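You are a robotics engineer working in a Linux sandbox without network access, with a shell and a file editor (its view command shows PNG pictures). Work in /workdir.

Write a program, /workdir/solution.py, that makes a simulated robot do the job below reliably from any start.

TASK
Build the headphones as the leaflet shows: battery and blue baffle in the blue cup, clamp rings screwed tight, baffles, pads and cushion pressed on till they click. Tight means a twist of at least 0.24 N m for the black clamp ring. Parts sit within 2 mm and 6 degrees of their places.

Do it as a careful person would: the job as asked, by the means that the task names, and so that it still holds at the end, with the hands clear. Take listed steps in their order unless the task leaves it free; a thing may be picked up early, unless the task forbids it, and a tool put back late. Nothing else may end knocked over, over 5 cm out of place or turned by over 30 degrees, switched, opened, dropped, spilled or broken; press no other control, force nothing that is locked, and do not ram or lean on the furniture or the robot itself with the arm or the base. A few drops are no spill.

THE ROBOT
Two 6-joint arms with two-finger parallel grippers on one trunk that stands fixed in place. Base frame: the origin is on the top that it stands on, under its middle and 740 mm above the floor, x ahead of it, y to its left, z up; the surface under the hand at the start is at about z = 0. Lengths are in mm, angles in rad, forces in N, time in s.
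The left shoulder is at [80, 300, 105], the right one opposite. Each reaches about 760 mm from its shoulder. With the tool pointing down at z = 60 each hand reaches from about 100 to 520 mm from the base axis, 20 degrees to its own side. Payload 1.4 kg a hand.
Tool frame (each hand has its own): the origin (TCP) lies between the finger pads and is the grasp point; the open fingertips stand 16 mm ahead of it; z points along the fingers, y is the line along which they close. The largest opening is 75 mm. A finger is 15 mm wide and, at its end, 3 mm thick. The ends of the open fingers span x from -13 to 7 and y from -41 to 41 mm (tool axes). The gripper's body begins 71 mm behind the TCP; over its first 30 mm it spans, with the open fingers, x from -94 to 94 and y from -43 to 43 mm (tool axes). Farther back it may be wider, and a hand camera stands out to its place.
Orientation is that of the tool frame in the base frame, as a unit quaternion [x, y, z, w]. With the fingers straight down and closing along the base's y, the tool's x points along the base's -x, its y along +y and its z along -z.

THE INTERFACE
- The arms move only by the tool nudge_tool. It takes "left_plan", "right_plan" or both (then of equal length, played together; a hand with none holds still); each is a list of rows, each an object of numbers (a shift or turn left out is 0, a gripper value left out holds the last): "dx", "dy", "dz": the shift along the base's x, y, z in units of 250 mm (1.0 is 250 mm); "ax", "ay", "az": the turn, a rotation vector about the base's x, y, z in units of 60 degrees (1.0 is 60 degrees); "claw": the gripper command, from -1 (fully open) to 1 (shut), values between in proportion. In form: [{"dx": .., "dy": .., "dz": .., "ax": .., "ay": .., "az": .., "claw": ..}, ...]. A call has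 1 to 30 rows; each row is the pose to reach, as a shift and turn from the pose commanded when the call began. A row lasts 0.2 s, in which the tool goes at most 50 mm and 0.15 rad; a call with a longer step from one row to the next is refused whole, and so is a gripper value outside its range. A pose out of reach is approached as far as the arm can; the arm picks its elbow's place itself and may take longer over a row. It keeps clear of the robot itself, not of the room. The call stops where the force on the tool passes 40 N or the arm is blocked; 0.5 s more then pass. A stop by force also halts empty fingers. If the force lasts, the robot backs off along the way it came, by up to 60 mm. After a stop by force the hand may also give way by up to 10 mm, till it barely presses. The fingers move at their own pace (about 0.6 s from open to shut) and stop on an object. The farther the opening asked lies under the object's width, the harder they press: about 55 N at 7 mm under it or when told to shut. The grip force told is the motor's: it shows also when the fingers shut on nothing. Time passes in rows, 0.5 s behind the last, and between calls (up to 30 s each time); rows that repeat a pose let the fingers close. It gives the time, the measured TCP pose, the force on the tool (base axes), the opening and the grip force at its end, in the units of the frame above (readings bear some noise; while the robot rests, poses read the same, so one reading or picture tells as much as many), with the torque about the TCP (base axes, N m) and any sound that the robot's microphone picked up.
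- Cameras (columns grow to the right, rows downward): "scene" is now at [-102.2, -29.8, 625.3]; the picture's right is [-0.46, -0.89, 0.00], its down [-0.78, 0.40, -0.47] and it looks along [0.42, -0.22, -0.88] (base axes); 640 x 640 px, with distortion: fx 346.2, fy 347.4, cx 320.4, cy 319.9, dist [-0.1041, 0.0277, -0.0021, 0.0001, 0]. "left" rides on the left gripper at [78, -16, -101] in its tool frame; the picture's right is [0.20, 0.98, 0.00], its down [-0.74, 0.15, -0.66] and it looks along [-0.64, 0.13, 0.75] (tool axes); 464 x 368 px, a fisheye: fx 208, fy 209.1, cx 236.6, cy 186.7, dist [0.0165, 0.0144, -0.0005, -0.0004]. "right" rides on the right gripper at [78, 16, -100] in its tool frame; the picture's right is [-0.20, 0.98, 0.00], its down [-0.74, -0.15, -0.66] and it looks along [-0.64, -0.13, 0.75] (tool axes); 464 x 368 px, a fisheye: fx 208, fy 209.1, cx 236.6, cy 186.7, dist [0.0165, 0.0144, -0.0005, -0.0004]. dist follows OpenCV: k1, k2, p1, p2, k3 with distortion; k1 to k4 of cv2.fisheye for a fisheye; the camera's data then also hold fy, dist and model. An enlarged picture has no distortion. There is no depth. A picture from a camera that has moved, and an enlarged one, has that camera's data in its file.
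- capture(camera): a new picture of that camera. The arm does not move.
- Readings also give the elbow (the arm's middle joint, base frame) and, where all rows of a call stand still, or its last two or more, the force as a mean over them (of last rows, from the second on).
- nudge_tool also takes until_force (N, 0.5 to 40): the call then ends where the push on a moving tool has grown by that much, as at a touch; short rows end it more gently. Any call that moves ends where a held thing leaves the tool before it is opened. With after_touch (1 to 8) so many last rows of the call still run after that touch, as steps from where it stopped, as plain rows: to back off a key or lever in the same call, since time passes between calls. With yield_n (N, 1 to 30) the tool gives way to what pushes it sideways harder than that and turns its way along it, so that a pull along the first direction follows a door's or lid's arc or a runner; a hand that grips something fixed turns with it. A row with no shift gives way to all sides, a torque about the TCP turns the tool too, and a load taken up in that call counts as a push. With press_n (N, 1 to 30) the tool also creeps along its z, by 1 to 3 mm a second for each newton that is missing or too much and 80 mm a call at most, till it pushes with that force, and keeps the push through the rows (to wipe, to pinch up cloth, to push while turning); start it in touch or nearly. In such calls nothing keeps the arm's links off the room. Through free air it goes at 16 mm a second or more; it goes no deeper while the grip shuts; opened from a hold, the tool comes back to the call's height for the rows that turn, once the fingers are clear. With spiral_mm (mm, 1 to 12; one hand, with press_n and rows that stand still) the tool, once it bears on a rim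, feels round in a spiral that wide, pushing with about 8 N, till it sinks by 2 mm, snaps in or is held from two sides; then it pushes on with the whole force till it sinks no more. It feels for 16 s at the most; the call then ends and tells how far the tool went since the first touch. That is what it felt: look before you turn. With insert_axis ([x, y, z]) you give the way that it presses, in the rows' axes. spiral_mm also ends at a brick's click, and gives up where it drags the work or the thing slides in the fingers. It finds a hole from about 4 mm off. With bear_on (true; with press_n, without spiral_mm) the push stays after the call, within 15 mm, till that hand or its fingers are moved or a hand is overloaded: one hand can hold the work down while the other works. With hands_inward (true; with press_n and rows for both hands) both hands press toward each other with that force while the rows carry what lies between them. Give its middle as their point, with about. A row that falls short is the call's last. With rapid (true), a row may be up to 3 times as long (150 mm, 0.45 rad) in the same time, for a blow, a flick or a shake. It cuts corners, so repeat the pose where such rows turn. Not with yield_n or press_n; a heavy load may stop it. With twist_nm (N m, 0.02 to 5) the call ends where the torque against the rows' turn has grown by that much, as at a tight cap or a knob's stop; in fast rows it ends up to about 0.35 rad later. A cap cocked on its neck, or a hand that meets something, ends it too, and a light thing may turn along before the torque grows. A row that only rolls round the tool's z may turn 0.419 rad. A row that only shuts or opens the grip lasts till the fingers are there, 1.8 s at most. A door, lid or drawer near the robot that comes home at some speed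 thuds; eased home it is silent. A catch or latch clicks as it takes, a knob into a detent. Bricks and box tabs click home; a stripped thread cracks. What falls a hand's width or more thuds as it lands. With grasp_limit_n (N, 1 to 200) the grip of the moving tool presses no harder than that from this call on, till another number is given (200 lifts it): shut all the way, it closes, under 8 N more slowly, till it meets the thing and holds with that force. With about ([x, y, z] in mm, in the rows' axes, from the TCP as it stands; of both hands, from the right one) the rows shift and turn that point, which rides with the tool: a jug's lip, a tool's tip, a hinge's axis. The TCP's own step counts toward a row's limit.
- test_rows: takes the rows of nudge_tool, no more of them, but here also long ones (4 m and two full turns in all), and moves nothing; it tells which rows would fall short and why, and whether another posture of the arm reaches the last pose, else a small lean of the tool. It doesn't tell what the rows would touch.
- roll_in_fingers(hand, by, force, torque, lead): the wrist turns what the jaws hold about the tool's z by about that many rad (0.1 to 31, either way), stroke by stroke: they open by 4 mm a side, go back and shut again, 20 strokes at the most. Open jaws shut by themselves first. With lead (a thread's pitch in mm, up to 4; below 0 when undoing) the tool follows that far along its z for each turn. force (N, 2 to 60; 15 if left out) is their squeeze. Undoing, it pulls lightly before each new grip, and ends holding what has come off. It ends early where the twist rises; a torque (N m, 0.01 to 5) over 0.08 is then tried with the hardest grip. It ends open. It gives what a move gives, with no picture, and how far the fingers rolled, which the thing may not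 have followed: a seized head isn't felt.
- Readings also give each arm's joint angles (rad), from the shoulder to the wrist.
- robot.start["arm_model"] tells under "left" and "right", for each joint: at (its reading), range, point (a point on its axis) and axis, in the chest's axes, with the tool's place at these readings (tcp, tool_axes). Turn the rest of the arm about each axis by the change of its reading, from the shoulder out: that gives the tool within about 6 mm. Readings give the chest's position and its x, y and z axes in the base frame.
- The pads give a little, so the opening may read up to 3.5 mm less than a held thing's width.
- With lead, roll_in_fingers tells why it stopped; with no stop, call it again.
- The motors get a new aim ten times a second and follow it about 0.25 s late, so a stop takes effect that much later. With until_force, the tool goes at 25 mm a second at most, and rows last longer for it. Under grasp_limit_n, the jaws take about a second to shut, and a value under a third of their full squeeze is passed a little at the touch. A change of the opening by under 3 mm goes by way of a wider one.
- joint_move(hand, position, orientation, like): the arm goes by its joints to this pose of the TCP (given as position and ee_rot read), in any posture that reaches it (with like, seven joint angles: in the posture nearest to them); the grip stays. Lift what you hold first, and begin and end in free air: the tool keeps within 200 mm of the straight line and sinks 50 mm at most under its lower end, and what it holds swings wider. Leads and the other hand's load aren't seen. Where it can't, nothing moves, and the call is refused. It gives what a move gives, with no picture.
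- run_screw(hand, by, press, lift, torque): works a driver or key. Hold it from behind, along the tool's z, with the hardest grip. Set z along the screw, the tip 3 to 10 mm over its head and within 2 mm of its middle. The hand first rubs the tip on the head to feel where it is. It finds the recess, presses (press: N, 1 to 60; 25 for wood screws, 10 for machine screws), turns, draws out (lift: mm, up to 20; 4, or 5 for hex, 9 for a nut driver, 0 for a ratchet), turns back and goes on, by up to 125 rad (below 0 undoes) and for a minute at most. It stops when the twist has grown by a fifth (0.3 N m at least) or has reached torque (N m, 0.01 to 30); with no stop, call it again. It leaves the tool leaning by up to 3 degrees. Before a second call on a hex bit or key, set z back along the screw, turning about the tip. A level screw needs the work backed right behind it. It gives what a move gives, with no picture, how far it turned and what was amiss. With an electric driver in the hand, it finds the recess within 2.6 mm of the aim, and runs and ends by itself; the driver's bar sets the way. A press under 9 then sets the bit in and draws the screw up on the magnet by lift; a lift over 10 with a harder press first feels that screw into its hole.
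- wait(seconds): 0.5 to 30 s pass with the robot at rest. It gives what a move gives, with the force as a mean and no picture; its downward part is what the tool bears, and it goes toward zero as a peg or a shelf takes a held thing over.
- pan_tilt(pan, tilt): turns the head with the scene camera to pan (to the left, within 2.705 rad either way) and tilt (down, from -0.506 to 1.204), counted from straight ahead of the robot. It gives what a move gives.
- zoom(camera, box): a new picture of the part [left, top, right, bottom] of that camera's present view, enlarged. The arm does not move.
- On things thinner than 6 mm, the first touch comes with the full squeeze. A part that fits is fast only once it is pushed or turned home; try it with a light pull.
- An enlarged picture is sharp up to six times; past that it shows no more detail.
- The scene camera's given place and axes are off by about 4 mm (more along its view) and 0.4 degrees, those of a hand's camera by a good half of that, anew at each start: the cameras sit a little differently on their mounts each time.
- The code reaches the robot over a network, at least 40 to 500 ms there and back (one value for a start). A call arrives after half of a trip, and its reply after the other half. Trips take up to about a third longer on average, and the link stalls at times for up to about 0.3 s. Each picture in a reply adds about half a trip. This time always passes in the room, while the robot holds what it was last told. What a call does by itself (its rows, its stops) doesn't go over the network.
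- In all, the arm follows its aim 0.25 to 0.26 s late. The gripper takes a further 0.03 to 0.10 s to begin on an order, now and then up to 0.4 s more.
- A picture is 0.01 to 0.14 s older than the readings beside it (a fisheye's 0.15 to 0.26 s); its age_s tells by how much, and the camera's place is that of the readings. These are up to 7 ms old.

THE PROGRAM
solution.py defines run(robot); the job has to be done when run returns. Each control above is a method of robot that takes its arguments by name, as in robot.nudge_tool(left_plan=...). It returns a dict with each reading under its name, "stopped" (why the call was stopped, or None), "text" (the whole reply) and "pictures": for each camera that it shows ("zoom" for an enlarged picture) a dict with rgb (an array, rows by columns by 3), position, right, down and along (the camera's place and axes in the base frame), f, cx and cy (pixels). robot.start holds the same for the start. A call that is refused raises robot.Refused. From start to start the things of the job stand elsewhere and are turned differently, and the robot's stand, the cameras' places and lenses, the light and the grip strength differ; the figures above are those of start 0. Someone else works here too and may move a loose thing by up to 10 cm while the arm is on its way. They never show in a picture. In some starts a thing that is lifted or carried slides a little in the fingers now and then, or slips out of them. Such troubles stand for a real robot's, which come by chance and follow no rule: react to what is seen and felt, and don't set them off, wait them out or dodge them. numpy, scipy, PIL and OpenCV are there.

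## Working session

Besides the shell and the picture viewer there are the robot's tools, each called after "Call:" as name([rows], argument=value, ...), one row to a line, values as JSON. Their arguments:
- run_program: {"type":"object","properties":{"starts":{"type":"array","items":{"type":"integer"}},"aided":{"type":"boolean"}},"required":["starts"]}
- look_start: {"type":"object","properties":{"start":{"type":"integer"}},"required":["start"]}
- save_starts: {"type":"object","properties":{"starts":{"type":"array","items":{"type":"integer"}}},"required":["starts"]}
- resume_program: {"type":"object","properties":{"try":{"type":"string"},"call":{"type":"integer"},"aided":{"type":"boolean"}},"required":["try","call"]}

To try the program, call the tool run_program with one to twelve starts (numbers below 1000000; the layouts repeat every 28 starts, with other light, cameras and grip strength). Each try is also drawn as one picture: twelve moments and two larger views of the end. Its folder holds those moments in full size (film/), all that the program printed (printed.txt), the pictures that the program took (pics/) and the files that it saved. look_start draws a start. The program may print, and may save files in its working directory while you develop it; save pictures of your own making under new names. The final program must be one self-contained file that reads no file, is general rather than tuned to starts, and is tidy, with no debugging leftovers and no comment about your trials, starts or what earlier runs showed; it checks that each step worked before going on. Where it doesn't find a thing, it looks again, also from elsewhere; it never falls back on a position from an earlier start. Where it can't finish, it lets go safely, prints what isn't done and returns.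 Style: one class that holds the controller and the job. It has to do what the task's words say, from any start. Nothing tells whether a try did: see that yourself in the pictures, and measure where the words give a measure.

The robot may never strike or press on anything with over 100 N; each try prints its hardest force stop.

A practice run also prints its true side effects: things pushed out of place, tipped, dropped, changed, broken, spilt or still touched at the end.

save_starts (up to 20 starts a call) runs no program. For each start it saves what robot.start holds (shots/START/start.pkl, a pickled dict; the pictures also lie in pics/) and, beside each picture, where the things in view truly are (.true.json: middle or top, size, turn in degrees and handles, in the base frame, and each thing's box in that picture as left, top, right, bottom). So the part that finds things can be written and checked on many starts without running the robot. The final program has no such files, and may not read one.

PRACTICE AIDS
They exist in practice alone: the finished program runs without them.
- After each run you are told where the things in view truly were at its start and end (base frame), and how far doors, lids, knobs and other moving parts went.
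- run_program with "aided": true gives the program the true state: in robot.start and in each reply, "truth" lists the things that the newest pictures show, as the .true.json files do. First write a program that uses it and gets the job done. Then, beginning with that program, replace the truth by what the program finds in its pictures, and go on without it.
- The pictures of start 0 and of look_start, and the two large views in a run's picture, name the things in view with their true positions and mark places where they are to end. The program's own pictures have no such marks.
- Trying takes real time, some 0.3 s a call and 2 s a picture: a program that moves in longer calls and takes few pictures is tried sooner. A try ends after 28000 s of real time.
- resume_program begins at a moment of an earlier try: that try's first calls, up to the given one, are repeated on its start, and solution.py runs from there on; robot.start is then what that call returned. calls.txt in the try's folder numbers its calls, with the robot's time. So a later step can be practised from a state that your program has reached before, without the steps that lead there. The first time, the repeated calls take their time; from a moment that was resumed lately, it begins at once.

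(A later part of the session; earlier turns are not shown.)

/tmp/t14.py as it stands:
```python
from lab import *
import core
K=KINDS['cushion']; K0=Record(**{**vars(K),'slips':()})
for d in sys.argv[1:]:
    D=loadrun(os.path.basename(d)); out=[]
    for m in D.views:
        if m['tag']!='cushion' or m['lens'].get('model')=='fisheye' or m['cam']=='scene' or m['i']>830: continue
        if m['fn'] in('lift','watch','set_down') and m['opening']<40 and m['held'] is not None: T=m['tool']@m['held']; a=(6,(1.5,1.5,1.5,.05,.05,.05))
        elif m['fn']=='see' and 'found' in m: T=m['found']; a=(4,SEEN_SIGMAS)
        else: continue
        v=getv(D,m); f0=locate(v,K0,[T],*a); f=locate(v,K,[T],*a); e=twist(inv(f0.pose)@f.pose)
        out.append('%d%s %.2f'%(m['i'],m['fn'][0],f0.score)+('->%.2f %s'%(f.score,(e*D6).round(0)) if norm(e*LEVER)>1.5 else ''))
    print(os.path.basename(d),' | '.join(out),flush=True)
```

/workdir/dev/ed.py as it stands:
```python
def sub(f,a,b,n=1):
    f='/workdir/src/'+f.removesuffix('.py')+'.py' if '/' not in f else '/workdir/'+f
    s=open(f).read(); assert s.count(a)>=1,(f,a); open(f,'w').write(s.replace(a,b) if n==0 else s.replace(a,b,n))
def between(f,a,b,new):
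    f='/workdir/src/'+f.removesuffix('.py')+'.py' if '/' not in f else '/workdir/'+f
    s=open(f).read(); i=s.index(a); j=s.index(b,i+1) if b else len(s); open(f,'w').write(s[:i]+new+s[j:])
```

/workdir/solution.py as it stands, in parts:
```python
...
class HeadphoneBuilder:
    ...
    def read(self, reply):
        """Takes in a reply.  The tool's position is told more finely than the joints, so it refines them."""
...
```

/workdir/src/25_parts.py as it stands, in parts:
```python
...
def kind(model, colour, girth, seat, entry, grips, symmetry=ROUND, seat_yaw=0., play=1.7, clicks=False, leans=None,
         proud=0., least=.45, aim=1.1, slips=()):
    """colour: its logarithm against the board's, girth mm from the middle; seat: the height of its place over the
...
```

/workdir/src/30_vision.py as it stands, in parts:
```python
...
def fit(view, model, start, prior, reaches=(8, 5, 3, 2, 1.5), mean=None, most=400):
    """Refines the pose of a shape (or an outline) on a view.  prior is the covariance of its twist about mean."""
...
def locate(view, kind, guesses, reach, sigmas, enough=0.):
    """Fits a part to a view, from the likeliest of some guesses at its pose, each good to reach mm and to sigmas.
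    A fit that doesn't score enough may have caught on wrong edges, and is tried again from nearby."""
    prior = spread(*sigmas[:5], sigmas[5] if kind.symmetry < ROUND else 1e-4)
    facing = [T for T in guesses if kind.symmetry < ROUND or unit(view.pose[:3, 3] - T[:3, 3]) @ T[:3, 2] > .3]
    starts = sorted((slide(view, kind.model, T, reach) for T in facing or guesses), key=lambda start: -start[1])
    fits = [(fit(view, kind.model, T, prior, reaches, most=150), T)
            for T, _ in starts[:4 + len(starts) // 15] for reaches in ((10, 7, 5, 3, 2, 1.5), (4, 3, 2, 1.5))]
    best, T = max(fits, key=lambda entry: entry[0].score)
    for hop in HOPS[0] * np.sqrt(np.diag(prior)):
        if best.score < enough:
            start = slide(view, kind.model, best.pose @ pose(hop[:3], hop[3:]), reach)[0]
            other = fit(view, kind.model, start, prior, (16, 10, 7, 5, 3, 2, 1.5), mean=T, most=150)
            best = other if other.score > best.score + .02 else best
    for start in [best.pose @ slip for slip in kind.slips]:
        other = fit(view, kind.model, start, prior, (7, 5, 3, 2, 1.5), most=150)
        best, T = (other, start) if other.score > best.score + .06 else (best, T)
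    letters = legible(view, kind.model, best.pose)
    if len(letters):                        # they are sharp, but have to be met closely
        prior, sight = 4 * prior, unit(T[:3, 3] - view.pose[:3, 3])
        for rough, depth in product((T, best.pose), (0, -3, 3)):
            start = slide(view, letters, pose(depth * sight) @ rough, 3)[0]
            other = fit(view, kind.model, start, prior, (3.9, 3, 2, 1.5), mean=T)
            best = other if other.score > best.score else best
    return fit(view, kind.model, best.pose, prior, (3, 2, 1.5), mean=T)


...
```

```bash
cd /workdir && cat src/90_job.py
```

```text
    # ------------------------------------------------------------ handling

    def choose(self, name, place):
        """The part for a place: one that already lies there, else the one on that side."""
        if self.missing(name) > 0:
            self.survey(name)
        if self.missing(name) > 0:          # it is nowhere else to be seen, so it may have fallen into its place
            self.note(name, self.place_pose(place) @ KINDS[name].seat, 0)
        parts = [part for part in self.loose if part.name == name]
        if not parts:
            raise Setback(f'no {name} is to be seen')
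        side = PLACES[place][1, 3]
        return max(parts, key=lambda part: (self.place_at(middle(part)) == place, middle(part)[1] * side))

    def approach(self, part, goal):
        """Brings a hand over a part.  Returns the grip to take, the part's pose as seen, and the pose at which it
        has to be set down on its way (None if that grip takes it to its goal)."""
        for _ in range(4):
            options, stop = self.ways(part, goal)
            if not options and not part.sure:
                self.see(self.hover(self.arms, middle(part), (65, 100)), part)
                continue
            option, known = self.travel(options), part.sure
            seen = self.see(option.arm, part)
            T = part.pose @ option.hold
            if norm(change(option.pose, T) * LEVER) < 30:
                if self.strain(option.arm, T[None], option.opening, part)[0] < option.pick + 1.5:
                    return option, seen, stop
            if known:
                self.shunned.append((option.arm, option.pose))
        raise Setback(f'no sure grip on the {part.name}')

    def grasp(self, part, option, seen):
        """Grips a part from just over it, after one more look."""
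        arm, T = option.arm, seen @ option.hold
        above = carry(seen, part.kind.skin)[:, 2].max() - carry(T, TIP)[2] + 8
        self.glide(arm, backed_off(T, above), 12)
        seen = self.see(arm, part)
        if norm(change(T, seen @ option.hold) * LEVER) > 12:
            raise Setback(f'the {part.name} has moved')
        self.glide(arm, seen @ option.hold, 4)
        self.settle(arm, seen @ option.hold)
        self.jaws(arm, 0)
        arm.part, arm.held, arm.width, part.sure = part, option.skew @ inv(self.tool(arm)) @ seen, option.width, False
        self.feel(arm)

    def lift(self, arm):
        """Lifts the part in a hand a little, and finds how it sits between the fingers."""
        kind, start = arm.part.kind, self.tool(arm)
        self.glide(arm, pose((0, 0, 22)) @ start, 7)
        if (self.tool(arm) - start)[2, 3] < 10:
            arm.part = None
            self.relax(arm)
            self.shunned.append((arm, start))
            raise Setback('the fingers have caught on something')
        self.feel(arm)
        T = self.tool(arm) @ arm.held
        view = self.look(arm, carry(T, kind.middle), kind.radius + 12)
        found = locate(view, kind, [T], 5, (1.5, 1.5, 1.5, .04, .04, .04))
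        if found.score > .35:
            arm.held = inv(self.tool(arm)) @ found.pose

    def bring(self, arm, goals, rise):
        """Carries the part in a hand to rise mm over the handiest of some poses, and returns that."""
        poses = goals @ inv(arm.held)
        costs = self.strain(arm, poses, arm.width + 3, arm.part, 4) + np.arange(len(poses)) / 500
        choice = self.travel(self.ranked(arm, poses, costs, rise))
        self.feel(arm)
        return choice.pose @ arm.held

    def let_go(self, arm):
        """Opens the fingers a little, draws them off the part and opens them fully.  A part that pops out as they
        open is pressed in again.  A finger that is under the part is drawn out low, so as not to tip it."""
        x, y, z = self.tool(arm)[:3, 1]
        under = abs(z) > .35
        for tries_left in 2, 1, 0:
            clicked = self.clicked
            self.relax(arm)
            self.jaws(arm, arm.width + (8 if under else 5))
            if self.clicked or not clicked or not tries_left:
                break
            self.jaws(arm, 0)
            self.press(arm, self.tool(arm))
        arm.part.pose, arm.part = self.tool(arm) @ arm.held, None
        if under:
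            ahead = unit(np.array([x, y, 0]) * z) + self.tool(arm)[:3, 2]
            self.glide(arm, pose(unit(ahead) * -14) @ self.tool(arm), 4)
        self.glide(arm, backed_off(self.tool(arm), RISE - 2), 8)
        self.jaws(arm, 75)

    def set_down(self, arm, goals):
        """Sets the part in a hand down at the handiest of some poses, feeling for what bears it."""
        kind = arm.part.kind
        goal = self.bring(arm, pose((0, 0, 1.5)) @ goals, 15)
        self.check_hold(arm, self.look(arm, carry(self.tool(arm) @ arm.held, kind.middle), kind.radius + 12))
        T = aligned(kind, pose((0, 0, -1.5)) @ goal, self.tool(arm) @ arm.held) @ inv(arm.held)
        self.glide(arm, T, 3)
        for _ in range(4):
            self.follow(arm, self.trace(arm, [T] * 3), push=5)
            rise = carry(self.tool(arm) - T, TIP)[2]
            if abs(rise) < 1.6:
                break
            T = pose((0, 0, rise)) @ T
        self.let_go(arm)

    def put_aside(self, arm):
        """Sets the part in a hand down on a free spot of the board, as it hangs."""
        part = arm.part
        part.pose = self.tool(arm) @ arm.held
        hanging = pose(-middle(part)) @ part.pose
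        self.set_down(arm, np.array([self.rest(part.kind, pose(spot) @ yaw(k * pi / 3) @ hanging)
                                     for spot in self.free_spots(part)[:80] for k in range(6)]))

    def press(self, arm, T):
        """Presses down at a tool pose, ever harder, till something clicks."""
        for force in 8, 14, 20, 26:
            if not self.clicked:
                self.follow(arm, self.trace(arm, [T] * 3), push=force)

    def insert(self, arm, place):
        """Seats the part in a hand.  While it is seen to stay proud or aside, lifts it and allows for that drift."""
        kind, drift = arm.part.kind, np.zeros(3)
        self.bring(arm, self.place_pose(place) @ kind.seat @ symmetries(kind), kind.entry + 12)
        self.glide(arm, pose((0, 0, kind.entry + 6)) @ self.sight(arm, place, 1), 3)
        T = self.sight(arm, place, .5)
        for tolerance in np.geomspace(kind.aim, 1.7, 5):
            T = pose(-drift) @ T
            if place == 'band':             # the cushion's thick side, which hangs lower, is led by the band
                for shift in (-2, 0, 29), (-2, 0, 22), (1.5, 0, 21):
                    self.glide(arm, pose(shift) @ T, 2)
                self.wiggle(arm, T, 21, 12)
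                self.glide(arm, pose((0, 0, -2)) @ T, 2)
            else:
                self.wiggle(arm, T, kind.entry + 3.5, kind.proud - 3)
            self.doubt[30:, 30:] += spread(.7, .7, .006)
            if kind.clicks:
                self.press(arm, self.tool(arm))
            if self.clicked == kind.clicks:  # it has clicked in; or a ring has caught its thread, and tugs at it
                return
            T = self.sight(arm, place, .5)
            off = change(T @ arm.held, self.tool(arm) @ arm.held)[:3]
            if not kind.clicks and max(norm(off[:2]), off[2] - kind.proud) < tolerance + kind.proud / 3:
                return
            if place != 'band':             # a cushion that is pushed aside would take the band up with it
                drift = np.clip(drift + off * [.7, .7, 0], -2.5, 2.5)
            self.glide(arm, pose((0, 0, kind.entry + 6) - drift) @ T, 3)
        raise Setback(f'the {arm.part.name} does not go into its place')

    def look_over(self, place):
        """Brings an empty hand over a place."""
        return self.hover(self.arms, carry(self.place_pose(place), OVER), (65, 110))

    def assemble(self, name, place):
        """Brings a part to its place, by way of a stopover if no one grip can, and tells how it sits there."""
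        kind = KINDS[name]
        for arm in self.arms:
            if arm.part:                    # after a setback: begin anew, with a free view of the place
                self.put_aside(arm)
                self.watch(self.look_over(place), place, 1)
        for _ in range(6):
            part = self.choose(name, place)
            there = self.place_at(middle(part)) == place
            if there and (self.clicked if kind.clicks else self.examine(self.look_over(place), part, place, 1)):
                break
            option, seen, stop = self.approach(part, self.place_pose(place) @ kind.seat)
            arm = option.arm
            self.grasp(part, option, seen)
            if there and kind.clicks and stop is None:      # it may only lack a push
                self.press(arm, self.tool(arm))
            if not (kind.clicks and self.clicked):
                self.lift(arm)
                if stop is not None:
                    self.set_down(arm, stop @ symmetries(kind))
                    self.shunned.append((None, stop))
                    continue
                self.insert(arm, place)
            self.let_go(arm)
            if self.clicked if kind.clicks else self.examine(arm, part, place, .7):
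                break
        else:
            raise Setback(f'the {name} does not get to its place')
        self.drop(part)
        if place != 'band' and kind.seat[2, 3] > 20:
            self.models[place] = shape(*self.models[place].solids, *shifted(kind.model, kind.seat[:3, 3], kind.clicks))
        if kind.clicks:
            return 'clicked in'
        return f'seated, {norm(part.off[:2]):.1f} mm aside and {np.degrees(norm(part.off[3:])):.0f} degrees askew'

    # ------------------------------------------------------------ screwing

    def ring_poses(self, arm, place):
        """Upright tool poses round the ring of a cup, 0.1 rad apart, in the order in which they screw it down."""
        ring = self.place_pose(place) @ KINDS['ring'].seat
        outward = np.arctan2(*(ring[:2, 3] - arm.chain.base)[::-1])
        grip = grip_pose(pose((0, 0, 7)), 0)
        return np.array([pose(ring[:3, 3]) @ yaw(outward - angle) @ grip for angle in np.arange(-13, 14) * .1])

    def grip_ring(self, arm, place, share):
        """Brings the open fingers to the beginning of a stroke and shuts them on the ring."""
        self.watch(arm, place, share)
        poses = self.ring_poses(arm, place)
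        self.glide(arm, poses[0], 5)
        self.settle(arm, poses[0])
        self.jaws(arm, 0, 25)
        if abs(arm.opening - 53) > 4:
            raise Setback('the clamp ring is not between the fingers')
        self.follow(arm, self.trace(arm, poses[[0, 0]]), push=10)
        return poses

    def screw(self, place):
        """Runs the ring of a cup down, bearing on it so that its baffle stays clicked in, and tightens it."""
        arm = min(self.arms, key=lambda arm: norm(self.place_pose(place)[:2, 3] - arm.chain.base))
        self.travel([Record(arm=arm, pose=self.ring_poses(arm, place)[0], rise=25, opening=64)])
        stiff = False
        for stroke in range(12):
            poses = self.grip_ring(arm, place, .7 if stroke else 1)
            if stiff:                       # the proof: a slow short turn has to meet the full twist
                turns = np.outer(np.linspace(.35, .65, 20).cumsum(), change(poses[0], poses[1]))
                path = self.trace(arm, [moved(poses[0], turn) for turn in turns])
                tight = self.follow(arm, path, push=10, twist_nm=PROOF_TWIST)
            else:
                tight = self.follow(arm, self.trace(arm, poses[1:]), push=10, twist_nm=RUN_TWIST)
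            done, stiff = stiff and tight, tight
            self.doubt[30:, 30:] += spread(.7, .7, .008)
            self.press(arm, self.tool(arm))
            self.relax(arm)
            self.jaws(arm, 64)
            if done and self.clicked:
                break
            here = norm(change(poses, self.tool(arm))[:, 3:], axis=1).argmin()
            self.follow(arm, self.trace(arm, pose((0, 0, 3)) @ poses[here::-1]))
        else:
            raise Setback('a clamp ring does not get tight')
        self.glide(arm, pose((0, 0, 35)) @ self.tool(arm), 8)
        self.anchor(arm)
        self.models[place] = shape(*self.models[place].solids, *CLAMP)
        self.watch(arm, place, 1)
        return f'tight, meets {PROOF_TWIST} N m'

    # ------------------------------------------------------------ the job

    def is_home(self, arm):
        """Whether the part in a hand has clicked in or is down in its cup, and so may not be lifted."""
        kind, T = arm.part.kind, self.tool(arm) @ arm.held
        gap = min(norm((T - self.place_pose(place) @ kind.seat)[:3, 3]) for place in TINT)
        return self.clicked if kind.clicks else gap < kind.proud + 2.5

    def recover(self):
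        """After a setback: lets go of what isn't properly held, and draws low hands up."""
        for part in self.loose:
            part.sure = False
        for arm in self.arms:
            if arm.part and (abs(arm.opening + 1 - arm.width) > 5 or self.is_home(arm)):
                part, arm.part = arm.part, None
                part.pose = self.rest(part.kind, self.tool(arm) @ arm.held)
            if not arm.part and arm.opening < 70:
                self.jaws(arm, arm.opening + 8)
            x, y, z = carry(self.tool(arm), TIP) - [*arm.chain.base, 0]
            if z < 70:                      # an arm that is stretched out can't go straight up
                self.shift(arm, (*unit(np.array([x, y])) * -15 * (np.hypot(x, y) > 430), 40))
            if arm.adrift:
                self.anchor(arm)

    def attempt(self, action, *arguments):
        """Does a step, anew after each setback.  Now and then, what was shunned gets a second chance."""
        for count in range(TRIES):
            if count % 4 == 0:
                self.shunned = []
            try:
                if count:
                    self.recover()
                return action(*arguments)
            except TROUBLES as setback:
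                if count == TRIES - 1:
                    raise
                print(f'Trying anew, as {setback}.')

    def prepare(self):
        if self.board is None:
            for arm in self.arms:
                self.anchor(arm)
            self.find_frame()
        for arm in self.arms:
            if not arm.calibrated:
                self.calibrate(arm)
        self.survey(self.steps[0][0])

    def withdraw(self):
        for arm in self.arms:
            if arm.part:
                self.put_aside(arm)
        for arm in self.arms:
            self.park(arm)

    def do_steps(self):
        while self.steps:
            name, place = self.steps[0]
            if name == 'screw':
                finding = self.attempt(self.screw, place)
            else:
                self.clicked = not KINDS[name].clicks
                finding = self.attempt(self.assemble, name, place)
            print(f'{name} ({place}): {finding}')
            self.steps.pop(0)

    def build(self):
        try:
            self.attempt(self.prepare)
            self.do_steps()
            print('The headphones are built.')
        except TROUBLES as setback:
            print(f'Gave up, as {setback}.  Not done:', ', '.join(f'{name} ({place})' for name, place in self.steps))
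        try:
            self.recover()
            if self.board is not None:
                self.attempt(self.withdraw)
        except TROUBLES as setback:
            print(f'The hands are not drawn back, as {setback}.')


def run(robot):
    HeadphoneBuilder(robot).build()
```

```bash
cd /workdir && cat src/70_look.py src/50_arm.py
```

```text
    # ------------------------------------------------------------ looking

    def picture(self, camera, view, point=None, radius=None):
        """A new picture from the camera of a view: all of it, or enlarged on a ball round a point."""
        if point is None:
            lens = self.call('capture', camera=camera)['pictures'][camera]
        else:
            size = np.array(view.lens['rgb'].shape[1::-1])
            half = min(radius * view.lens['f'] / norm(point - view.pose[:3, 3]), size.min() / 2)
            middle = np.clip(project(view, point), half, size - half)
            box = np.r_[middle - half, middle + half].round().astype(int).tolist()
            lens = self.call('zoom', camera=camera, box=box)['pictures']['zoom']
        return Record(lens=lens, pose=camera_pose(lens) if camera == 'scene' else view.pose, blockers=[],
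                      softened={}, rgb=cv2.GaussianBlur(lens['rgb'].astype(np.float32), (0, 0), .7))

    def look(self, arm, point=None, radius=None):
        """A picture from a hand, once that has come to rest."""
        if self.stirred:
            self.call('wait', seconds=.8)
        view = self.picture(arm.name, Record(lens=arm.lens, pose=self.tool(arm) @ arm.mount), point, radius)
        view.blockers = [lambda points: hand_distance(carry(arm.mount @ inv(view.pose), points), arm.opening) - .6]
        return view

    def face(self, point):
        """Turns the head toward a point and takes a picture."""
        x, y, z = point - self.robot.start['pictures']['scene']['position'] * [1, 0, 1]
        self.call('pan_tilt', pan=float(np.arctan2(y, x + 60)), tilt=float(min(np.arctan2(-z, np.hypot(x, y)), 1.2)))
        return self.picture('scene', None)

    def find_fingers(self, arm):
        """Corrects the camera's place on the hand by where it sees the open fingertips, till that is done well."""
        if arm.fingers < .85:
            T, rows = self.tool(arm), tip_outline(75)
            view = self.look(arm, carry(T, TIP / 2), 52)
            starts = [slide(view, rows, pose(depth * view.pose[:3, 2]) @ T, 9)[0] for depth in range(-8, 9, 4)]
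            found = max((fit(view, rows, start, spread(3, 3, 4, .003, .003, .003), (5, 3, 2, 1.5), mean=T)
                         for start in starts), key=lambda found: found.score)
            if found.score > arm.fingers:
                arm.mount, arm.fingers = inv(found.pose) @ view.pose, found.score
        return arm.fingers > .6

    def forget(self, arm, share):
        """The local rest of an arm's error changes as the arm moves: lets go of a share of it."""
        local, keep = slice(arm.span.stop - 6, arm.span.stop), np.ones(33)
        keep[local] = 1 - share
        self.error, self.doubt = self.error * keep, self.doubt * np.outer(keep, keep)
        self.doubt[local, local] += spread(*ARM_SIGMAS[9:]) * (1 - (1 - share) ** 2)

    def fix(self, arm, view, enough=.45, good=.57):
        """Corrects the errors of an arm and of the frame by where the arm's view shows the frame, if that fit scores
        enough.  Tells whether it does."""
        T, model, tool = self.frame_pose(), frame_shape(self.models), self.tool(arm)
        slope = np.array([twist(inv(T) @ tool @ inv(self.tool(arm, error=error)) @ self.frame_pose(error))
                          for error in self.error + 1e-4 * np.eye(33)]).T / 1e-4
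        prior, rows = slope @ self.doubt @ slope.T, outline(view, model, T)
        reach = 5 + 2 * np.sqrt(np.diag(prior) @ [1, 1, 0, 0, 0, 100 ** 2])

        def best(first, others, reach):
            return max((fit(view, rows, start, prior * 4, reaches, mean=T)
                        for start in [first] + [slide(view, rows, other, reach)[0] for other in others]
                        for reaches in ((8, 5, 3, 2, 1.5), (3, 2, 1.5))), key=lambda found: found.score)

        found = best(T, [T], reach)
        for hops in HOPS @ np.linalg.cholesky(prior).T:
            if found.score < good:          # it may have caught on neighbouring edges
                near = found.pose if found.score > .4 else T
                found = best(found.pose, [near @ pose(hop[:3], hop[3:]) for hop in hops], reach + 10)
        found = fit(view, model, found.pose, prior, (2, 1.5), mean=T)
        if found.score < enough or found.count < 25:
            return False
        gain = self.doubt @ slope.T @ inv(prior)
        self.error = self.error + gain @ twist(inv(T) @ found.pose)
        self.doubt = self.doubt - gain @ (prior - inv(inv(prior) + found.info)) @ gain.T
        view.pose = self.tool(arm) @ arm.mount
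        return True

    def watch(self, arm, place, share, part=None):
        """Fixes the frame by a close view of a place, after a wide one if the arm has moved much or the place is
        the band, which looks the same all along.  Returns the close view, and whether the frame was made out."""
        fixed = False
        for close in (False, True) if share == 1 or place == 'band' else (True,):
            self.forget(arm, .3 if fixed else share)
            point = carry(self.place_pose(place), OVER) if close else None
            view = self.look(arm, point, 90 if place == 'band' else 60)
            if part:
                view.blockers.append(blocker(part.kind.model, self.tool(arm) @ arm.held if arm.part else part.pose))
            fixed |= self.fix(arm, view)
        del view.blockers[1:]
        if not fixed:
            self.doubt[30:, 30:] += spread(2, 2, .02)
        return view, fixed

    def close_in(self, arm, point):
        """Fixes the frame by ever closer views, the last of a point; or, if they don't bear each other out, not at all.
        The widest may be blurred."""
        before, whole = (self.error, self.doubt.copy()), carry(self.frame_pose(), OVER)
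        for aim, radius, enough in (None, None, .3), (whole, 135, .5), (point, 60, .66):
            if not self.fix(arm, self.look(arm, aim, radius), enough, .72):
                self.error, self.doubt = before
                return False
            self.forget(arm, .3)
        return True

    def calibrate(self, arm):
        """Learns how an arm and its camera truly stand, from views of the cups in several postures."""
        near, far = sorted(TINT, key=lambda place: norm(self.place_pose(place)[:2, 3] - arm.chain.base))
        fixes = 0
        for place, roll in (near, .01), (far, .8), (near, -.9), (far, -.5), (near, .6):
            point = carry(self.place_pose(place), OVER)
            try:
                self.hover([arm], point, (65, 110, 170), roll)
            except Setback:
                self.recover()
                continue
            self.forget(arm, 1)
            fixes += self.find_fingers(arm) and self.close_in(arm, point)
            if fixes == 3:
                arm.calibrated = True
                return
        raise Setback(f'the {arm.name} hand does not make out the cups')

    def surroundings(self, part):
        """What may hide a part."""
        return [blocker(model, T) for model, T in self.obstacles(part)[1:] if norm(T[:3, 3] - middle(part)) < 110]

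    def see(self, arm, part):
        """Finds a loose part from close by.  Returns its pose as the arm sees it."""
        kind = part.kind
        view = self.look(arm, middle(part), kind.radius + 22)
        view.blockers += self.surroundings(part)
        found = locate(view, kind, [part.pose], 14, SEEN_SIGMAS, .82)
        if found.score < .7 or not part.sure:
            other = locate(view, kind, self.guesses(kind, middle(part)), 14, SEEN_SIGMAS, .82)
            found = other if other.score > found.score + .04 * part.sure else found
        if found.score < kind.least:
            self.drop(part)
            self.search(self.look(arm), self.table_points(middle(part) - 130, middle(part) + 130))
            raise Setback(f'the {part.name} is not where it was')
        if tilt(found.pose) < .1:
            found = favour(view, kind, found, levelled(kind, found.pose), (5, 5, 5, .003, .003, .05))
        elif part.sure and kind.symmetry == ROUND and tilt(inv(part.pose) @ found.pose) > .2:
            as_before = pose(carry(found.pose, kind.middle) - middle(part)) @ part.pose
            found = favour(view, kind, found, as_before, (5, 5, 5, .015, .015, .015), .17)  # face on, tilts look alike
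        seen = aligned(kind, found.pose, part.pose)
        lying = self.rest(kind, seen)
        propped = (seen - lying)[2, 3] > (0 if self.place_at(middle(part)) else 10)
        part.pose, part.sure, part.merit = seen if propped else lying, True, 2
        return seen

    def feel(self, arm):
        if abs(arm.opening + 1 - arm.width) > 5:
            raise Setback(f'the {arm.part.name} is not in the fingers')

    def check_hold(self, arm, view):
        """Notices if the part in a hand has slid or swung between the fingers."""
        self.feel(arm)
        part, tool = arm.part, self.tool(arm)
        part.pose = tool @ arm.held
        view.blockers += self.surroundings(part)
        found = locate(view, part.kind, [part.pose], 6, (1.5, 1.5, 1.5, .05, .05, .05))
        if 0 < found.score < .4:
            swung = [tool @ pose(TIP, (0, angle, 0)) @ pose(-TIP) @ arm.held for angle in np.arange(-6, 7) / 4]
            found = locate(view, part.kind, swung, 12, (3, 3, 3, .1, .1, .1))
        clear = found.score > .5 and found.count > 15
        if clear and favour(view, part.kind, found, part.pose, (.1, .1, .1, .002, .002, .002)) is found:
            slid = norm(change(aligned(part.kind, part.pose, found.pose), found.pose) * LEVER)
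            part.pose, arm.held = found.pose, inv(tool) @ found.pose
            if slid > 35:
                raise Setback(f'the {part.name} has slid in the fingers')

    def sight(self, arm, place, share):
        """Looks at a place and at the part held over it.  Returns the tool's pose at which that part is seated."""
        kind = arm.part.kind
        view, fixed = self.watch(arm, place, share, arm.part)
        self.check_hold(arm, view)
        if not fixed and share == 1:
            raise Setback(f'the place of the {arm.part.name} is not to be made out')
        return aligned(kind, self.place_pose(place) @ kind.seat, self.tool(arm) @ arm.held) @ inv(arm.held)

    def examine(self, arm, part, place, share):
        """Finds how a part lies at its place.  Tells whether it is seated there."""
        kind = part.kind
        view = self.watch(arm, place, share, part)[0]
        if len(kind.model.label):
            view = self.look(arm, middle(part), kind.radius + 12)
        view.blockers += self.surroundings(part)
        seat = aligned(kind, self.place_pose(place) @ kind.seat @ pose((0, 0, kind.proud)), part.pose)
        found = locate(view, kind, [part.pose, seat, pose((0, 0, kind.entry)) @ seat], 6, (2, 2, 2, .05, .05, .05))
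        found = favour(view, kind, found, seat, (1, 1, .05, .002, .002, .02))
        part.pose, part.sure = max(found.pose, self.rest(kind, found.pose), key=lambda T: T[2, 3]), found.score > .4
        off = part.off = change(aligned(kind, seat, found.pose), found.pose)
        return part.sure and max(norm(off[:2]) / kind.play, off[2] / (1.2 + kind.proud / 3), norm(off[3:]) / .06) < 1
# ---------------------------------------------------------------- the controller and the job

Setback = RuntimeError                                      # a step didn't work; it is tried anew from a fresh look
TRIES = 12
TROUBLES = Setback, ValueError, IndexError, cv2.error       # the others where a picture shows too little to reckon with

# An arm's error is: joint offsets (6), a shift of its base (3), and a local rest at the tool (6).
ARM_SIGMAS = [.015] * 3 + [.065] * 3 + [7, 7, 4] + [.7] * 3 + [.003] * 3
SEEN_SIGMAS = 5, 5, 4, .06, .06, .15                        # how well a loose part's pose is known before a close look
PLAIN = 1.45                                                # the merit (of outline and colour) of a part plainly seen


class HeadphoneBuilder:
    def __init__(self, robot):
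        self.robot = robot
        self.readings = robot.start
        self.error = np.zeros(33)           # of both arms, then the frame's shift and turn between its blocks
        self.doubt = np.zeros((33, 33))     # the covariance of these
        self.arms = [self.make_arm('left', 1, slice(0, 15)), self.make_arm('right', -1, slice(15, 30))]
        self.read(robot.start)
        self.board = None                   # where the frame's middle was first seen
        self.leaflet = None
        self.loose = []                     # the parts found that aren't built in yet
        self.models = dict(BARE)            # the shape of each place with what it holds
        self.steps = list(STEPS)            # what is left to do
        self.stirred = False                # whether an arm has just moved
        self.clicked = True                 # False while a click is waited for
        self.shunned = []                   # (arm, tool pose) and (None, stopover) not to be tried again in this step

    def make_arm(self, name, side, span):
        start = self.robot.start
        chain = make_chain(start['arm_model'][name], np.array(start['chest position']))
        lens = start['pictures'][name]
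        tie = np.eye(15)                    # the base shift makes up for most of what the offsets do to the tool
        tie[6:9, :6] = -forward(chain, chain.at, True)[1][:3]
        self.doubt[span, span] = tie @ spread(*ARM_SIGMAS) @ tie.T
        return Record(name=name, side=side, span=span, chain=chain, lens=lens, aim=None, adrift=True, q=None, home=None,
                      mount=inv(self.read_pose(name)) @ camera_pose(lens), lead=np.zeros(6), opening=75.,
                      part=None, held=None, width=None, fingers=.6, calibrated=False)

    # ------------------------------------------------------------ readings

    def read_pose(self, name):
        turn = Rotation.from_quat(self.readings[name + '_ee_rot']).as_rotvec()
        return pose(self.readings[name + '_position'], turn)

    def read(self, reply):
        """Takes in a reply.  The tool's position is told more finely than the joints, so it refines them."""
        self.readings = reply
        for arm in self.arms:
            q = np.array(reply[arm.name + '_joint angles'])[JOINTS]
            here, slope = forward(arm.chain, q, True)
            arm.q = q + np.linalg.pinv(slope[:3]) @ (reply[arm.name + '_position'] - here[:3, 3])
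            arm.opening = reply[arm.name + '_grip_width']

    def call(self, control, **arguments):
        try:
            reply = getattr(self.robot, control)(**arguments)
        except self.robot.Refused as refusal:
            raise Setback(f'{control} was refused: {refusal}')
        if 'left_position' in reply:
            self.read(reply)
            self.stirred = control != 'wait'
        heard = str(reply.get('heard'))
        if 'snap' in heard or 'pop' in heard:
            self.clicked = heard.rfind('snap') > heard.rfind('pop')
        return reply

    def tool(self, arm, q=None, error=None):
        """True pose of the tool at joint readings."""
        q, error = arm.q if q is None else q, (self.error if error is None else error)[arm.span]
        return pose(error[6:9]) @ forward(arm.chain, q + error[:6]) @ pose(error[9:12], error[12:])

    def joints(self, arm, T, near=None):
        """Joint readings at which the tool truly has the poses T, and the room left to the joints' limits."""
        error = self.error[arm.span]
        T = pose(-error[6:9]) @ T @ inv(pose(error[9:12], error[12:]))
        q, room = inverse(arm.chain, T, None if near is None else near + error[:6])
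        q = q - error[:6]
        return q, np.minimum(room, np.minimum(q - arm.chain.limits[:, 0], arm.chain.limits[:, 1] - q).min(-1))

    def frame_pose(self, error=None):
        x, y, angle = (self.error if error is None else error)[30:]
        return self.board @ pose((x, y, 0), (0, 0, angle))

    def place_pose(self, place):
        return self.frame_pose() @ PLACES[place]

    def place_at(self, point):
        return next((place for place in PLACES if norm((point - self.place_pose(place)[:3, 3])[:2]) < 35), None)

    # ------------------------------------------------------------ motion

    def rows(self, arm, poses):
        steps = change(arm.aim, poses)
        for last, turn in zip(steps[:-1, 3:], steps[1:, 3:]):
            if norm(turn - last) > pi:      # past half a turn, keep going the same way round
                turn -= 2 * pi * unit(turn)
        steps /= [250] * 3 + [pi / 3] * 3
        return [dict(zip(('dx', 'dy', 'dz', 'ax', 'ay', 'az'), step.tolist())) for step in steps]

    def shift(self, arm, step):
        """Moves by a step from the commanded pose, even where that isn't known."""
        rows = [dict(zip(('dx', 'dy', 'dz'), (np.array(step) * k / 5 / 250).tolist())) for k in range(1, 6)]
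        self.call('nudge_tool', **{arm.name + '_plan': rows})
        arm.adrift = True

    def anchor(self, arm):
        """Makes the commanded pose known again, where the arm is; only in free air.  An arm that is too near to
        the robot or too far out for that first moves toward the middle of its range."""
        for tries_left in range(4, -1, -1):
            T = forward(arm.chain, arm.q)
            try:
                self.call('joint_move', hand=arm.name, position=T[:3, 3].tolist(),
                          orientation=Rotation.from_matrix(T[:3, :3]).as_quat().tolist())
                arm.aim, arm.adrift = T, False
                return
            except Setback:
                if not tries_left:
                    raise
                out = T[:2, 3] - arm.chain.base
                self.shift(arm, (*unit(out) * np.sign(250 - norm(out)) * 14, 6))

    def command(self, arm, commands, **options):
        """Plays joint commands, one to a row.  Tells whether a twist ended them; any other stop is a setback."""
        poses = []
        for T in forward(arm.chain, np.clip(commands, *(arm.chain.limits + [.004, -.004]).T)):
            last = poses[-1] if poses else arm.aim
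            step = change(last, T)
            count = int(max(norm(step[:3]) / 48, norm(step[3:]) / .145)) + 1
            poses += [moved(last, step * (k + 1) / count) for k in range(count)]
        while poses:
            turned = norm(change(arm.aim, np.array(poses[:30]))[:, 3:], axis=1)
            count = int(np.cumprod(turned < 2.9).sum())
            rows = self.rows(arm, np.array(poses[:count]))
            reply = self.call('nudge_tool', **{arm.name + '_plan': rows}, **options)
            arm.aim, poses = poses[count - 1], poses[count:]
            if reply['stopped'] or any('out of reach' in key for key in reply):
                arm.aim = forward(arm.chain, arm.q)
                if 'torque grew' in str(reply['stopped']):
                    return True
                arm.adrift = True
                raise Setback(f'the {arm.name} arm stopped short: {reply["stopped"] or "out of reach"}')
        return False

    def follow(self, arm, path, push=0., **options):
        """Takes the joints along a path, allowing for how they yield while the tool presses down with push N."""
        commands, arm.lead = led(arm.q, arm.lead, path)
        return self.command(arm, commands - push * forward(arm.chain, path, True)[1][:, 2] / STIFFNESS, **options)

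    def trace(self, arm, poses):
        """Joint path from here through tool poses."""
        path = [arm.q]
        for T in poses:
            path.append(self.joints(arm, T, path[-1])[0])
        return np.array(path[1:])

    def glide(self, arm, T, speed):
        """Moves straight, at speed mm a row and slower at the end."""
        start = self.tool(arm)
        step = change(start, T)
        count = int(norm(step * LEVER) / speed * 1.5) + 1
        shares = np.sin(np.arange(1, count + 1) / count * pi / 2)
        self.follow(arm, self.trace(arm, [moved(start, step * share) for share in shares]))

    def settle(self, arm, T, tolerance=1.):
        """Creeps on to a tool pose if the fingertips aren't within tolerance of their place."""
        for _ in range(2):
            if norm((carry(self.tool(arm), TIP) - carry(T, TIP)) * [1, 1, .6]) > tolerance:
                self.follow(arm, self.trace(arm, [T, T]))

    def relax(self, arm):
        """Stops pressing."""
        arm.lead = np.zeros(6)
        self.command(arm, np.array([arm.q] * 2))

    def wiggle(self, arm, T, top, bottom):
        """Sinks slowly from top to bottom mm over a tool pose while the soft wrist circles, less so at the end.
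        That shakes off much of the joints' friction, and lets a part find its way past a rim."""
        heights = np.arange(top, bottom, -.3)
        angles = np.arange(len(heights)) * 2 * pi / 5
        radii = np.interp(heights - bottom, (1, 3, 3.5, 5), (0, 1, 1, 2.2))
        path = self.trace(arm, [pose((0, 0, z)) @ T for z in heights])
        levers = norm(forward(arm.chain, path[0], True)[1][:2, 3:5], axis=0)
        arm.lead = np.clip((path[-1] - path[0]) / .002, -1, 1) * [1, 1, 1, 0, 0, 1]
        path[:, 3:5] += np.c_[np.cos(angles), np.sin(angles)] * radii[:, None] / levers
        self.command(arm, path + arm.lead * SLACK * .4)

    def jaws(self, arm, opening, force=200):
        """Moves the fingers alone."""
        self.call('nudge_tool', **{arm.name + '_plan': [{'claw': claw(opening)}]}, grasp_limit_n=force)
```

```bash
cd /workdir && sed -i 's/best, T = (other, start) if other.score > best.score + .06 else (best, T)/best, T = (other, start) if other.score > best.score + .1 else (best, T)/' src/30_vision.py && export PYTHONPATH=$PYTHONPATH:dev && (time timeout 300 python3 /tmp/t14.py runs/049_start214 runs/049_start208 runs/049_start212 runs/045_start170 runs/045_start181) > /tmp/o1.txt 2>&1 &
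cd /workdir && sleep 1; (time timeout 300 dev/fk 0 3 13 18) 2>&1 | tail -20; wait; cat /tmp/o1.txt
```

```text
3 OK [ 358. -135.] 25s rows 1897 asks 52 | 
13 OK [358.  65.] 29s rows 1635 asks 51 | cushion band r c15 p0.6 t0
18 OK [ 358. -235.] 19s rows 1863 asks 48 | cushion band r c14 p0.6 t0

real	0m46.520s
user	1m1.809s
sys	0m0.557s
049_start214 691s 0.71 | 695s 0.68 | 704s 0.46->0.66 [-4.  3. -3.  2.  8. -1.] | 707s 0.69 | 710s 0.74 | 720s 0.81 | 722s 0.80 | 728l 0.47->0.65 [-0. -7. -1.  0. -0. -6.] | 733w 0.67->0.89 [-0. -8. -0.  1. -0. -6.] | 736w 0.67->0.83 [-0. -8. -0.  0. -0. -6.] | 747w 0.63->0.77 [-0. -8.  0.  0. -0. -6.] | 759w 0.61->0.76 [-0. -9.  0. -0. -0. -6.] | 771w 0.62->0.75 [-0. -8. -0.  0. -0. -6.] | 783w 0.60->0.76 [-0. -8. -0.  0. -0. -6.] | 795w 0.60->0.75 [-0. -8. -1.  0. -0. -6.] | 801s 0.62->0.82 [-0. -8. -0.  0. -0. -6.] | 816s 0.85 | 818s 0.86 | 822l 0.81 | 826w 0.78
049_start208 668s 0.67 | 670s 0.56 | 676l 0.54->0.69 [ 1. -7.  0. -0. -2. -5.] | 680s 0.63->0.69 [ 0. -6.  1.  0. -2. -4.] | 693s 0.85 | 695s 0.75 | 700l 0.70 | 704w 0.67 | 707w 0.71
049_start212 686s 0.87 | 689s 0.90 | 691s 0.87 | 697l 0.76->0.78 [-1. 13.  0. -0. -0. 10.] | 700s 0.14 | 705s 0.55 | 724s 0.64 | 731s 0.82 | 738s 0.77 | 740s 0.92 | 745l 0.93 | 748s 0.81 | 760s 0.80 | 763s 0.71 | 765s 0.67 | 771l 0.54 | 775w 0.63 | 778w 0.56
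045_start170 645s 0.72 | 647s 0.71 | 655s 0.87 | 659s 0.82 | 661s 0.62 | 665l 0.65 | 669s 0.85 | 681s 0.87 | 683s 0.84 | 688l 0.90 | 691s 0.91 | 702s 0.82 | 709s 0.85 | 711s 0.86 | 715l 0.66->0.89 [ 0.  6. -1. -0. -0.  5.] | 718s 0.69->0.87 [ 0.  4. -0. -0. -0.  3.] | 729s 0.75 | 731s 0.78 | 737l 0.61->0.81 [-0. -6.  0.  0.  0. -5.] | 741w 0.78 | 744w 0.80
045_start181 744s 0.80 | 746s 0.80 | 752l 0.83 | 755s 0.85 | 770s 0.86 | 777s 0.76 | 779s 0.77 | 784l 0.61 | 787s 0.65 | 800s 0.82 | 802s 0.80 | 807l 0.18 | 812w 0.80->0.76 [-0.  7. -0. -0.  0.  5.] | 815w 0.71 | 826w 0.77

real	0m22.112s
user	0m14.098s
sys	0m0.172s
```

```bash
cd /workdir && export PYTHONPATH=$PYTHONPATH:dev && python3 - <<'E'
from ed import *
sub('30_vision','''    for start in [best.pose @ slip for slip in kind.slips]:
        other = fit(view, kind.model, start, prior, (7, 5, 3, 2, 1.5), most=150)
        best, T = (other, start) if other.score > best.score + .1 else (best, T)
''','')
sub('30_vision','''    return fit(view, kind.model, best.pose, prior, (3, 2, 1.5), mean=T)
''','''    best = fit(view, kind.model, best.pose, prior, (3, 2, 1.5), mean=T)
    slipped = [fit(view, kind.model, best.pose @ slip, prior, (7, 5, 3, 2, 1.5)) for slip in kind.slips]
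    return max([best] + slipped, key=lambda found: found.score + .08 * (found is best))
''')
E
cat dev/lab.py | head -20; ls dev; (timeout 500 python3 /tmp/t14.py runs/049_start214 runs/049_start208 runs/049_start212 runs/045_start170 runs/045_start181 runs/049_start189 runs/049_start217 runs/049_start245 runs/049_start184 runs/049_start190 > /tmp/o1.txt 2>&1 &  timeout 500 python3 /tmp/t14.py runs/049_start207 runs/049_start210 runs/049_start213 runs/045_start168 runs/045_start171 runs/045_start172 runs/045_start174 runs/045_start175 runs/045_start176 runs/045_start178 runs/045_start179 runs/045_start180 runs/045_start182 > /tmp/o2.txt 2>&1; wait); cat /tmp/o1.txt /tmp/o2.txt
```

```text
from core import *
import time,traceback
NAMES={'battery':'battery','module':'module','felt':'felt','blue baffle':'blue baffle','red baffle':'red baffle','driver':'driver','grille':'grille','clamp':'ring','ear pad':'pad','cushion':'cushion'}
D6=np.array([1,1,1,57.3,57.3,57.3])
def kind_of(t): return next((n for k,n in NAMES.items() if k in t['name']),None)
def true_pose(t):
    n=kind_of(t); return pose(t['centre'])@yaw(np.radians(t['yaw'])+(pi/2 if n=='cushion' else 0))@pose(-KINDS[n].middle)
class Base(HeadphoneBuilder):
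    def __init__(s,robot):
        s.start_log(robot); super().__init__(robot)
    def start_log(s,robot):
        s.log=[]; s.views=[]; s.truth=robot.start.get('truth'); s.n=int(os.getcwd().split('start')[-1].split('_')[0]); s.f=open('log.txt','w'); s.tag=''
    def p(s,*a): print('[%d %.0f]'%(len(s.log),s.readings['time_s']),*a,file=s.f,flush=True)
    def call(s,c,**k):
        r=super().call(c,**k)
        if r.get('truth'): s.truth=r['truth']
        s.log.append(dict(c=c,k=k,r={a:b for a,b in r.items() if a!='pictures'},q=[a.q for a in s.arms],aim=[a.aim for a in s.arms]))
        known=('taken','time_s','left_','right_','chest','head','text','pictures','truth','stopped')
        ex={a:b for a,b in r.items() if not a.startswith(known) and 'joints allow' not in a and 'times; it has' not in a}
        if c!='test_rows' and (ex or r.get('stopped')): s.p('  !',c,r.get('stopped'),ex)
__pycache__
bat.pkl
bat.py
body.py
core.py
cu.py
cush.pkl
dbg.py
ed.py
endchk.py
exp20.py
exp27.py
exp30.py
exp38.py
fake.py
felt.py
fk
held.py
lab.py
layouts.pkl
lg
mk
mont.py
offl.py
pv.py
sbat.py
seated.py
st
stub.py
tbat.py
tcal.py
tcush.py
tgreen.py
tmod.py
tpart.py
truths.py
tsurvey.py
tsv.py
vm.py
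049_start214 691s 0.71 | 695s 0.68 | 704s 0.46->0.61 [-3.  5. -4.  2.  7.  0.] | 707s 0.69 | 710s 0.74 | 720s 0.81 | 722s 0.80 | 728l 0.47->0.65 [-0. -7. -1.  0. -0. -6.] | 733w 0.67->0.89 [-0. -8. -0.  1. -0. -6.] | 736w 0.67->0.85 [-0. -8. -0.  0. -0. -6.] | 747w 0.63->0.77 [-0. -8. -0.  0. -0. -6.] | 759w 0.61->0.76 [-0. -9.  0. -0. -0. -6.] | 771w 0.62->0.75 [-0. -8. -0.  0. -0. -6.] | 783w 0.60->0.77 [-0. -8. -1.  0. -0. -6.] | 795w 0.60->0.74 [-0. -8. -1.  0. -0. -6.] | 801s 0.62->0.82 [-0. -8. -0.  0. -0. -6.] | 816s 0.85 | 818s 0.86 | 822l 0.81 | 826w 0.78
049_start208 668s 0.67 | 670s 0.56 | 676l 0.54->0.71 [ 1. -7.  0. -0. -2. -5.] | 680s 0.63->0.75 [ 1. -7.  1. -0. -3. -4.] | 693s 0.85 | 695s 0.75 | 700l 0.70 | 704w 0.67 | 707w 0.71
049_start212 686s 0.87 | 689s 0.90 | 691s 0.87 | 697l 0.76 | 700s 0.14 | 705s 0.55 | 724s 0.64 | 731s 0.82 | 738s 0.77 | 740s 0.92 | 745l 0.93 | 748s 0.81 | 760s 0.80 | 763s 0.71 | 765s 0.67 | 771l 0.54 | 775w 0.63 | 778w 0.56
045_start170 645s 0.72 | 647s 0.71 | 655s 0.87 | 659s 0.82 | 661s 0.62 | 665l 0.65 | 669s 0.85 | 681s 0.87 | 683s 0.84 | 688l 0.90 | 691s 0.91 | 702s 0.82 | 709s 0.85 | 711s 0.86 | 715l 0.66->0.87 [ 0.  6. -1. -0. -0.  5.] | 718s 0.69->0.87 [ 0.  4. -0. -0. -0.  3.] | 729s 0.75 | 731s 0.78 | 737l 0.61->0.81 [-0. -6.  0.  0.  0. -4.] | 741w 0.78 | 744w 0.80
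045_start181 744s 0.80 | 746s 0.80 | 752l 0.83 | 755s 0.85 | 770s 0.86 | 777s 0.76 | 779s 0.77 | 784l 0.61 | 787s 0.65 | 800s 0.82 | 802s 0.80 | 807l 0.18 | 812w 0.80 | 815w 0.71 | 826w 0.77
049_start189 672s 0.97 | 674s 0.98 | 680l 0.85 | 683s 0.78 | 694s 0.92 | 698s 0.79 | 700s 0.80 | 705l 0.77 | 710w 0.82 | 713w 0.87
049_start217 696s 0.93 | 698s 0.97 | 704l 0.91 | 707s 0.74 | 718s 0.80 | 722s 0.80 | 724s 0.77 | 729l 0.75 | 734w 0.74 | 737w 0.72
049_start245 724s 0.94 | 726s 0.97 | 731l 0.90 | 734s 0.81 | 745s 0.91 | 749s 0.84 | 751s 0.79 | 756l 0.79 | 761w 0.84 | 764w 0.84
049_start184 633s 0.87 | 635s 0.88 | 640l 0.86 | 643s 0.80 | 655s 0.52 | 662s 0.94 | 664s 0.90 | 668l 0.91 | 671s 0.80 | 683s 0.88 | 686s 0.77 | 688s 0.73 | 693l 0.58 | 697w 0.60 | 700w 0.59
049_start190 638s 0.65 | 640s 0.56 | 644l 0.59 | 647s 0.65 | 661s 0.68 | 663s 0.63 | 669l 0.65 | 673w 0.59 | 676w 0.58
049_start207 709s 0.74 | 711s 0.52 | 718s 0.74 | 720s 0.66 | 725l 0.15 | 728s 0.20 | 739s 0.62 | 742s 0.67 | 744s 0.64 | 750l 0.67 | 754w 0.69 | 757w 0.67
049_start210 665s 0.96 | 667s 0.96 | 673l 0.75 | 676s 0.82 | 690s 0.94 | 697s 0.77 | 699s 0.78 | 704l 0.67 | 708w 0.49 | 711w 0.49
049_start213 667s 0.69 | 669s 0.65 | 675l 0.60 | 678s 0.68 | 690s 0.63 | 693s 0.69 | 695s 0.66 | 701l 0.56 | 705w 0.61 | 708w 0.62
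045_start168 713s 0.84 | 715s 0.81 | 720l 0.81 | 724w 0.79 | 727w 0.81
045_start171 629s 0.80 | 631s 0.78 | 636l 0.58 | 639s 0.59 | 649s 0.80 | 651s 0.79 | 657l 0.64 | 661w 0.54 | 664w 0.64
045_start172 659s 0.75 | 662s 0.74 | 664s 0.66 | 670l 0.24 | 673s 0.66 | 688s 0.77 | 690s 0.76 | 696l 0.73 | 700w 0.67 | 703w 0.65
045_start174 704s 0.73 | 708s 0.74 | 710s 0.65 | 716l 0.54 | 719s 0.69 | 731s 0.70 | 733s 0.62 | 739l 0.52 | 744w 0.63 | 747w 0.58
045_start175 734s 0.77 | 739s 0.88 | 741s 0.80 | 745l 0.75 | 750w 0.85 | 753w 0.83
045_start176 607s 0.80 | 609s 0.72 | 614l 0.60 | 618w 0.67 | 621w 0.71
045_start178 734s 0.85 | 736s 0.77 | 740l 0.57 | 743s 0.82 | 756s 0.78 | 758s 0.77 | 764l 0.68 | 768w 0.68 | 773s 0.64 | 788s 0.79 | 790s 0.72 | 796l 0.66 | 800w 0.73 | 803w 0.73
045_start179 696s 0.59 | 698s 0.59 | 705s 0.68 | 709s 0.62 | 711s 0.61 | 717l 0.64 | 720s 0.70 | 731s 0.58 | 734s 0.64 | 736s 0.59 | 742l 0.53 | 746w 0.50 | 749w 0.58
045_start180 675s 0.68 | 677s 0.59 | 688s 0.91 | 692s 0.65 | 696s 0.85 | 698s 0.82 | 704l 0.57 | 708s 0.77 | 722s 0.84 | 724s 0.79 | 730l 0.78 | 734w 0.78 | 737w 0.76
045_start182 718s 0.94 | 720s 0.94 | 724l 0.78 | 727s 0.72 | 738s 0.88 | 741s 0.95 | 743s 0.91 | 747l 0.79 | 750s 0.78 | 761s 0.63 | 764s 0.73 | 766s 0.71 | 772l 0.69 | 776w 0.50 | 779w 0.47
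```

```bash
cd /workdir && cat src/*.py > solution.py && cp -r src old/src_050 && python3 -c "import ast;ast.parse(open('solution.py').read());import solution;print('ok')" && awk 'length>120' solution.py | wc -l && wc solution.py && df -h /workdir | tail -1
```

```text
ok
0
 1811 12606 98406 solution.py
/dev/vda        252G  8.5G   73G  11% /
```

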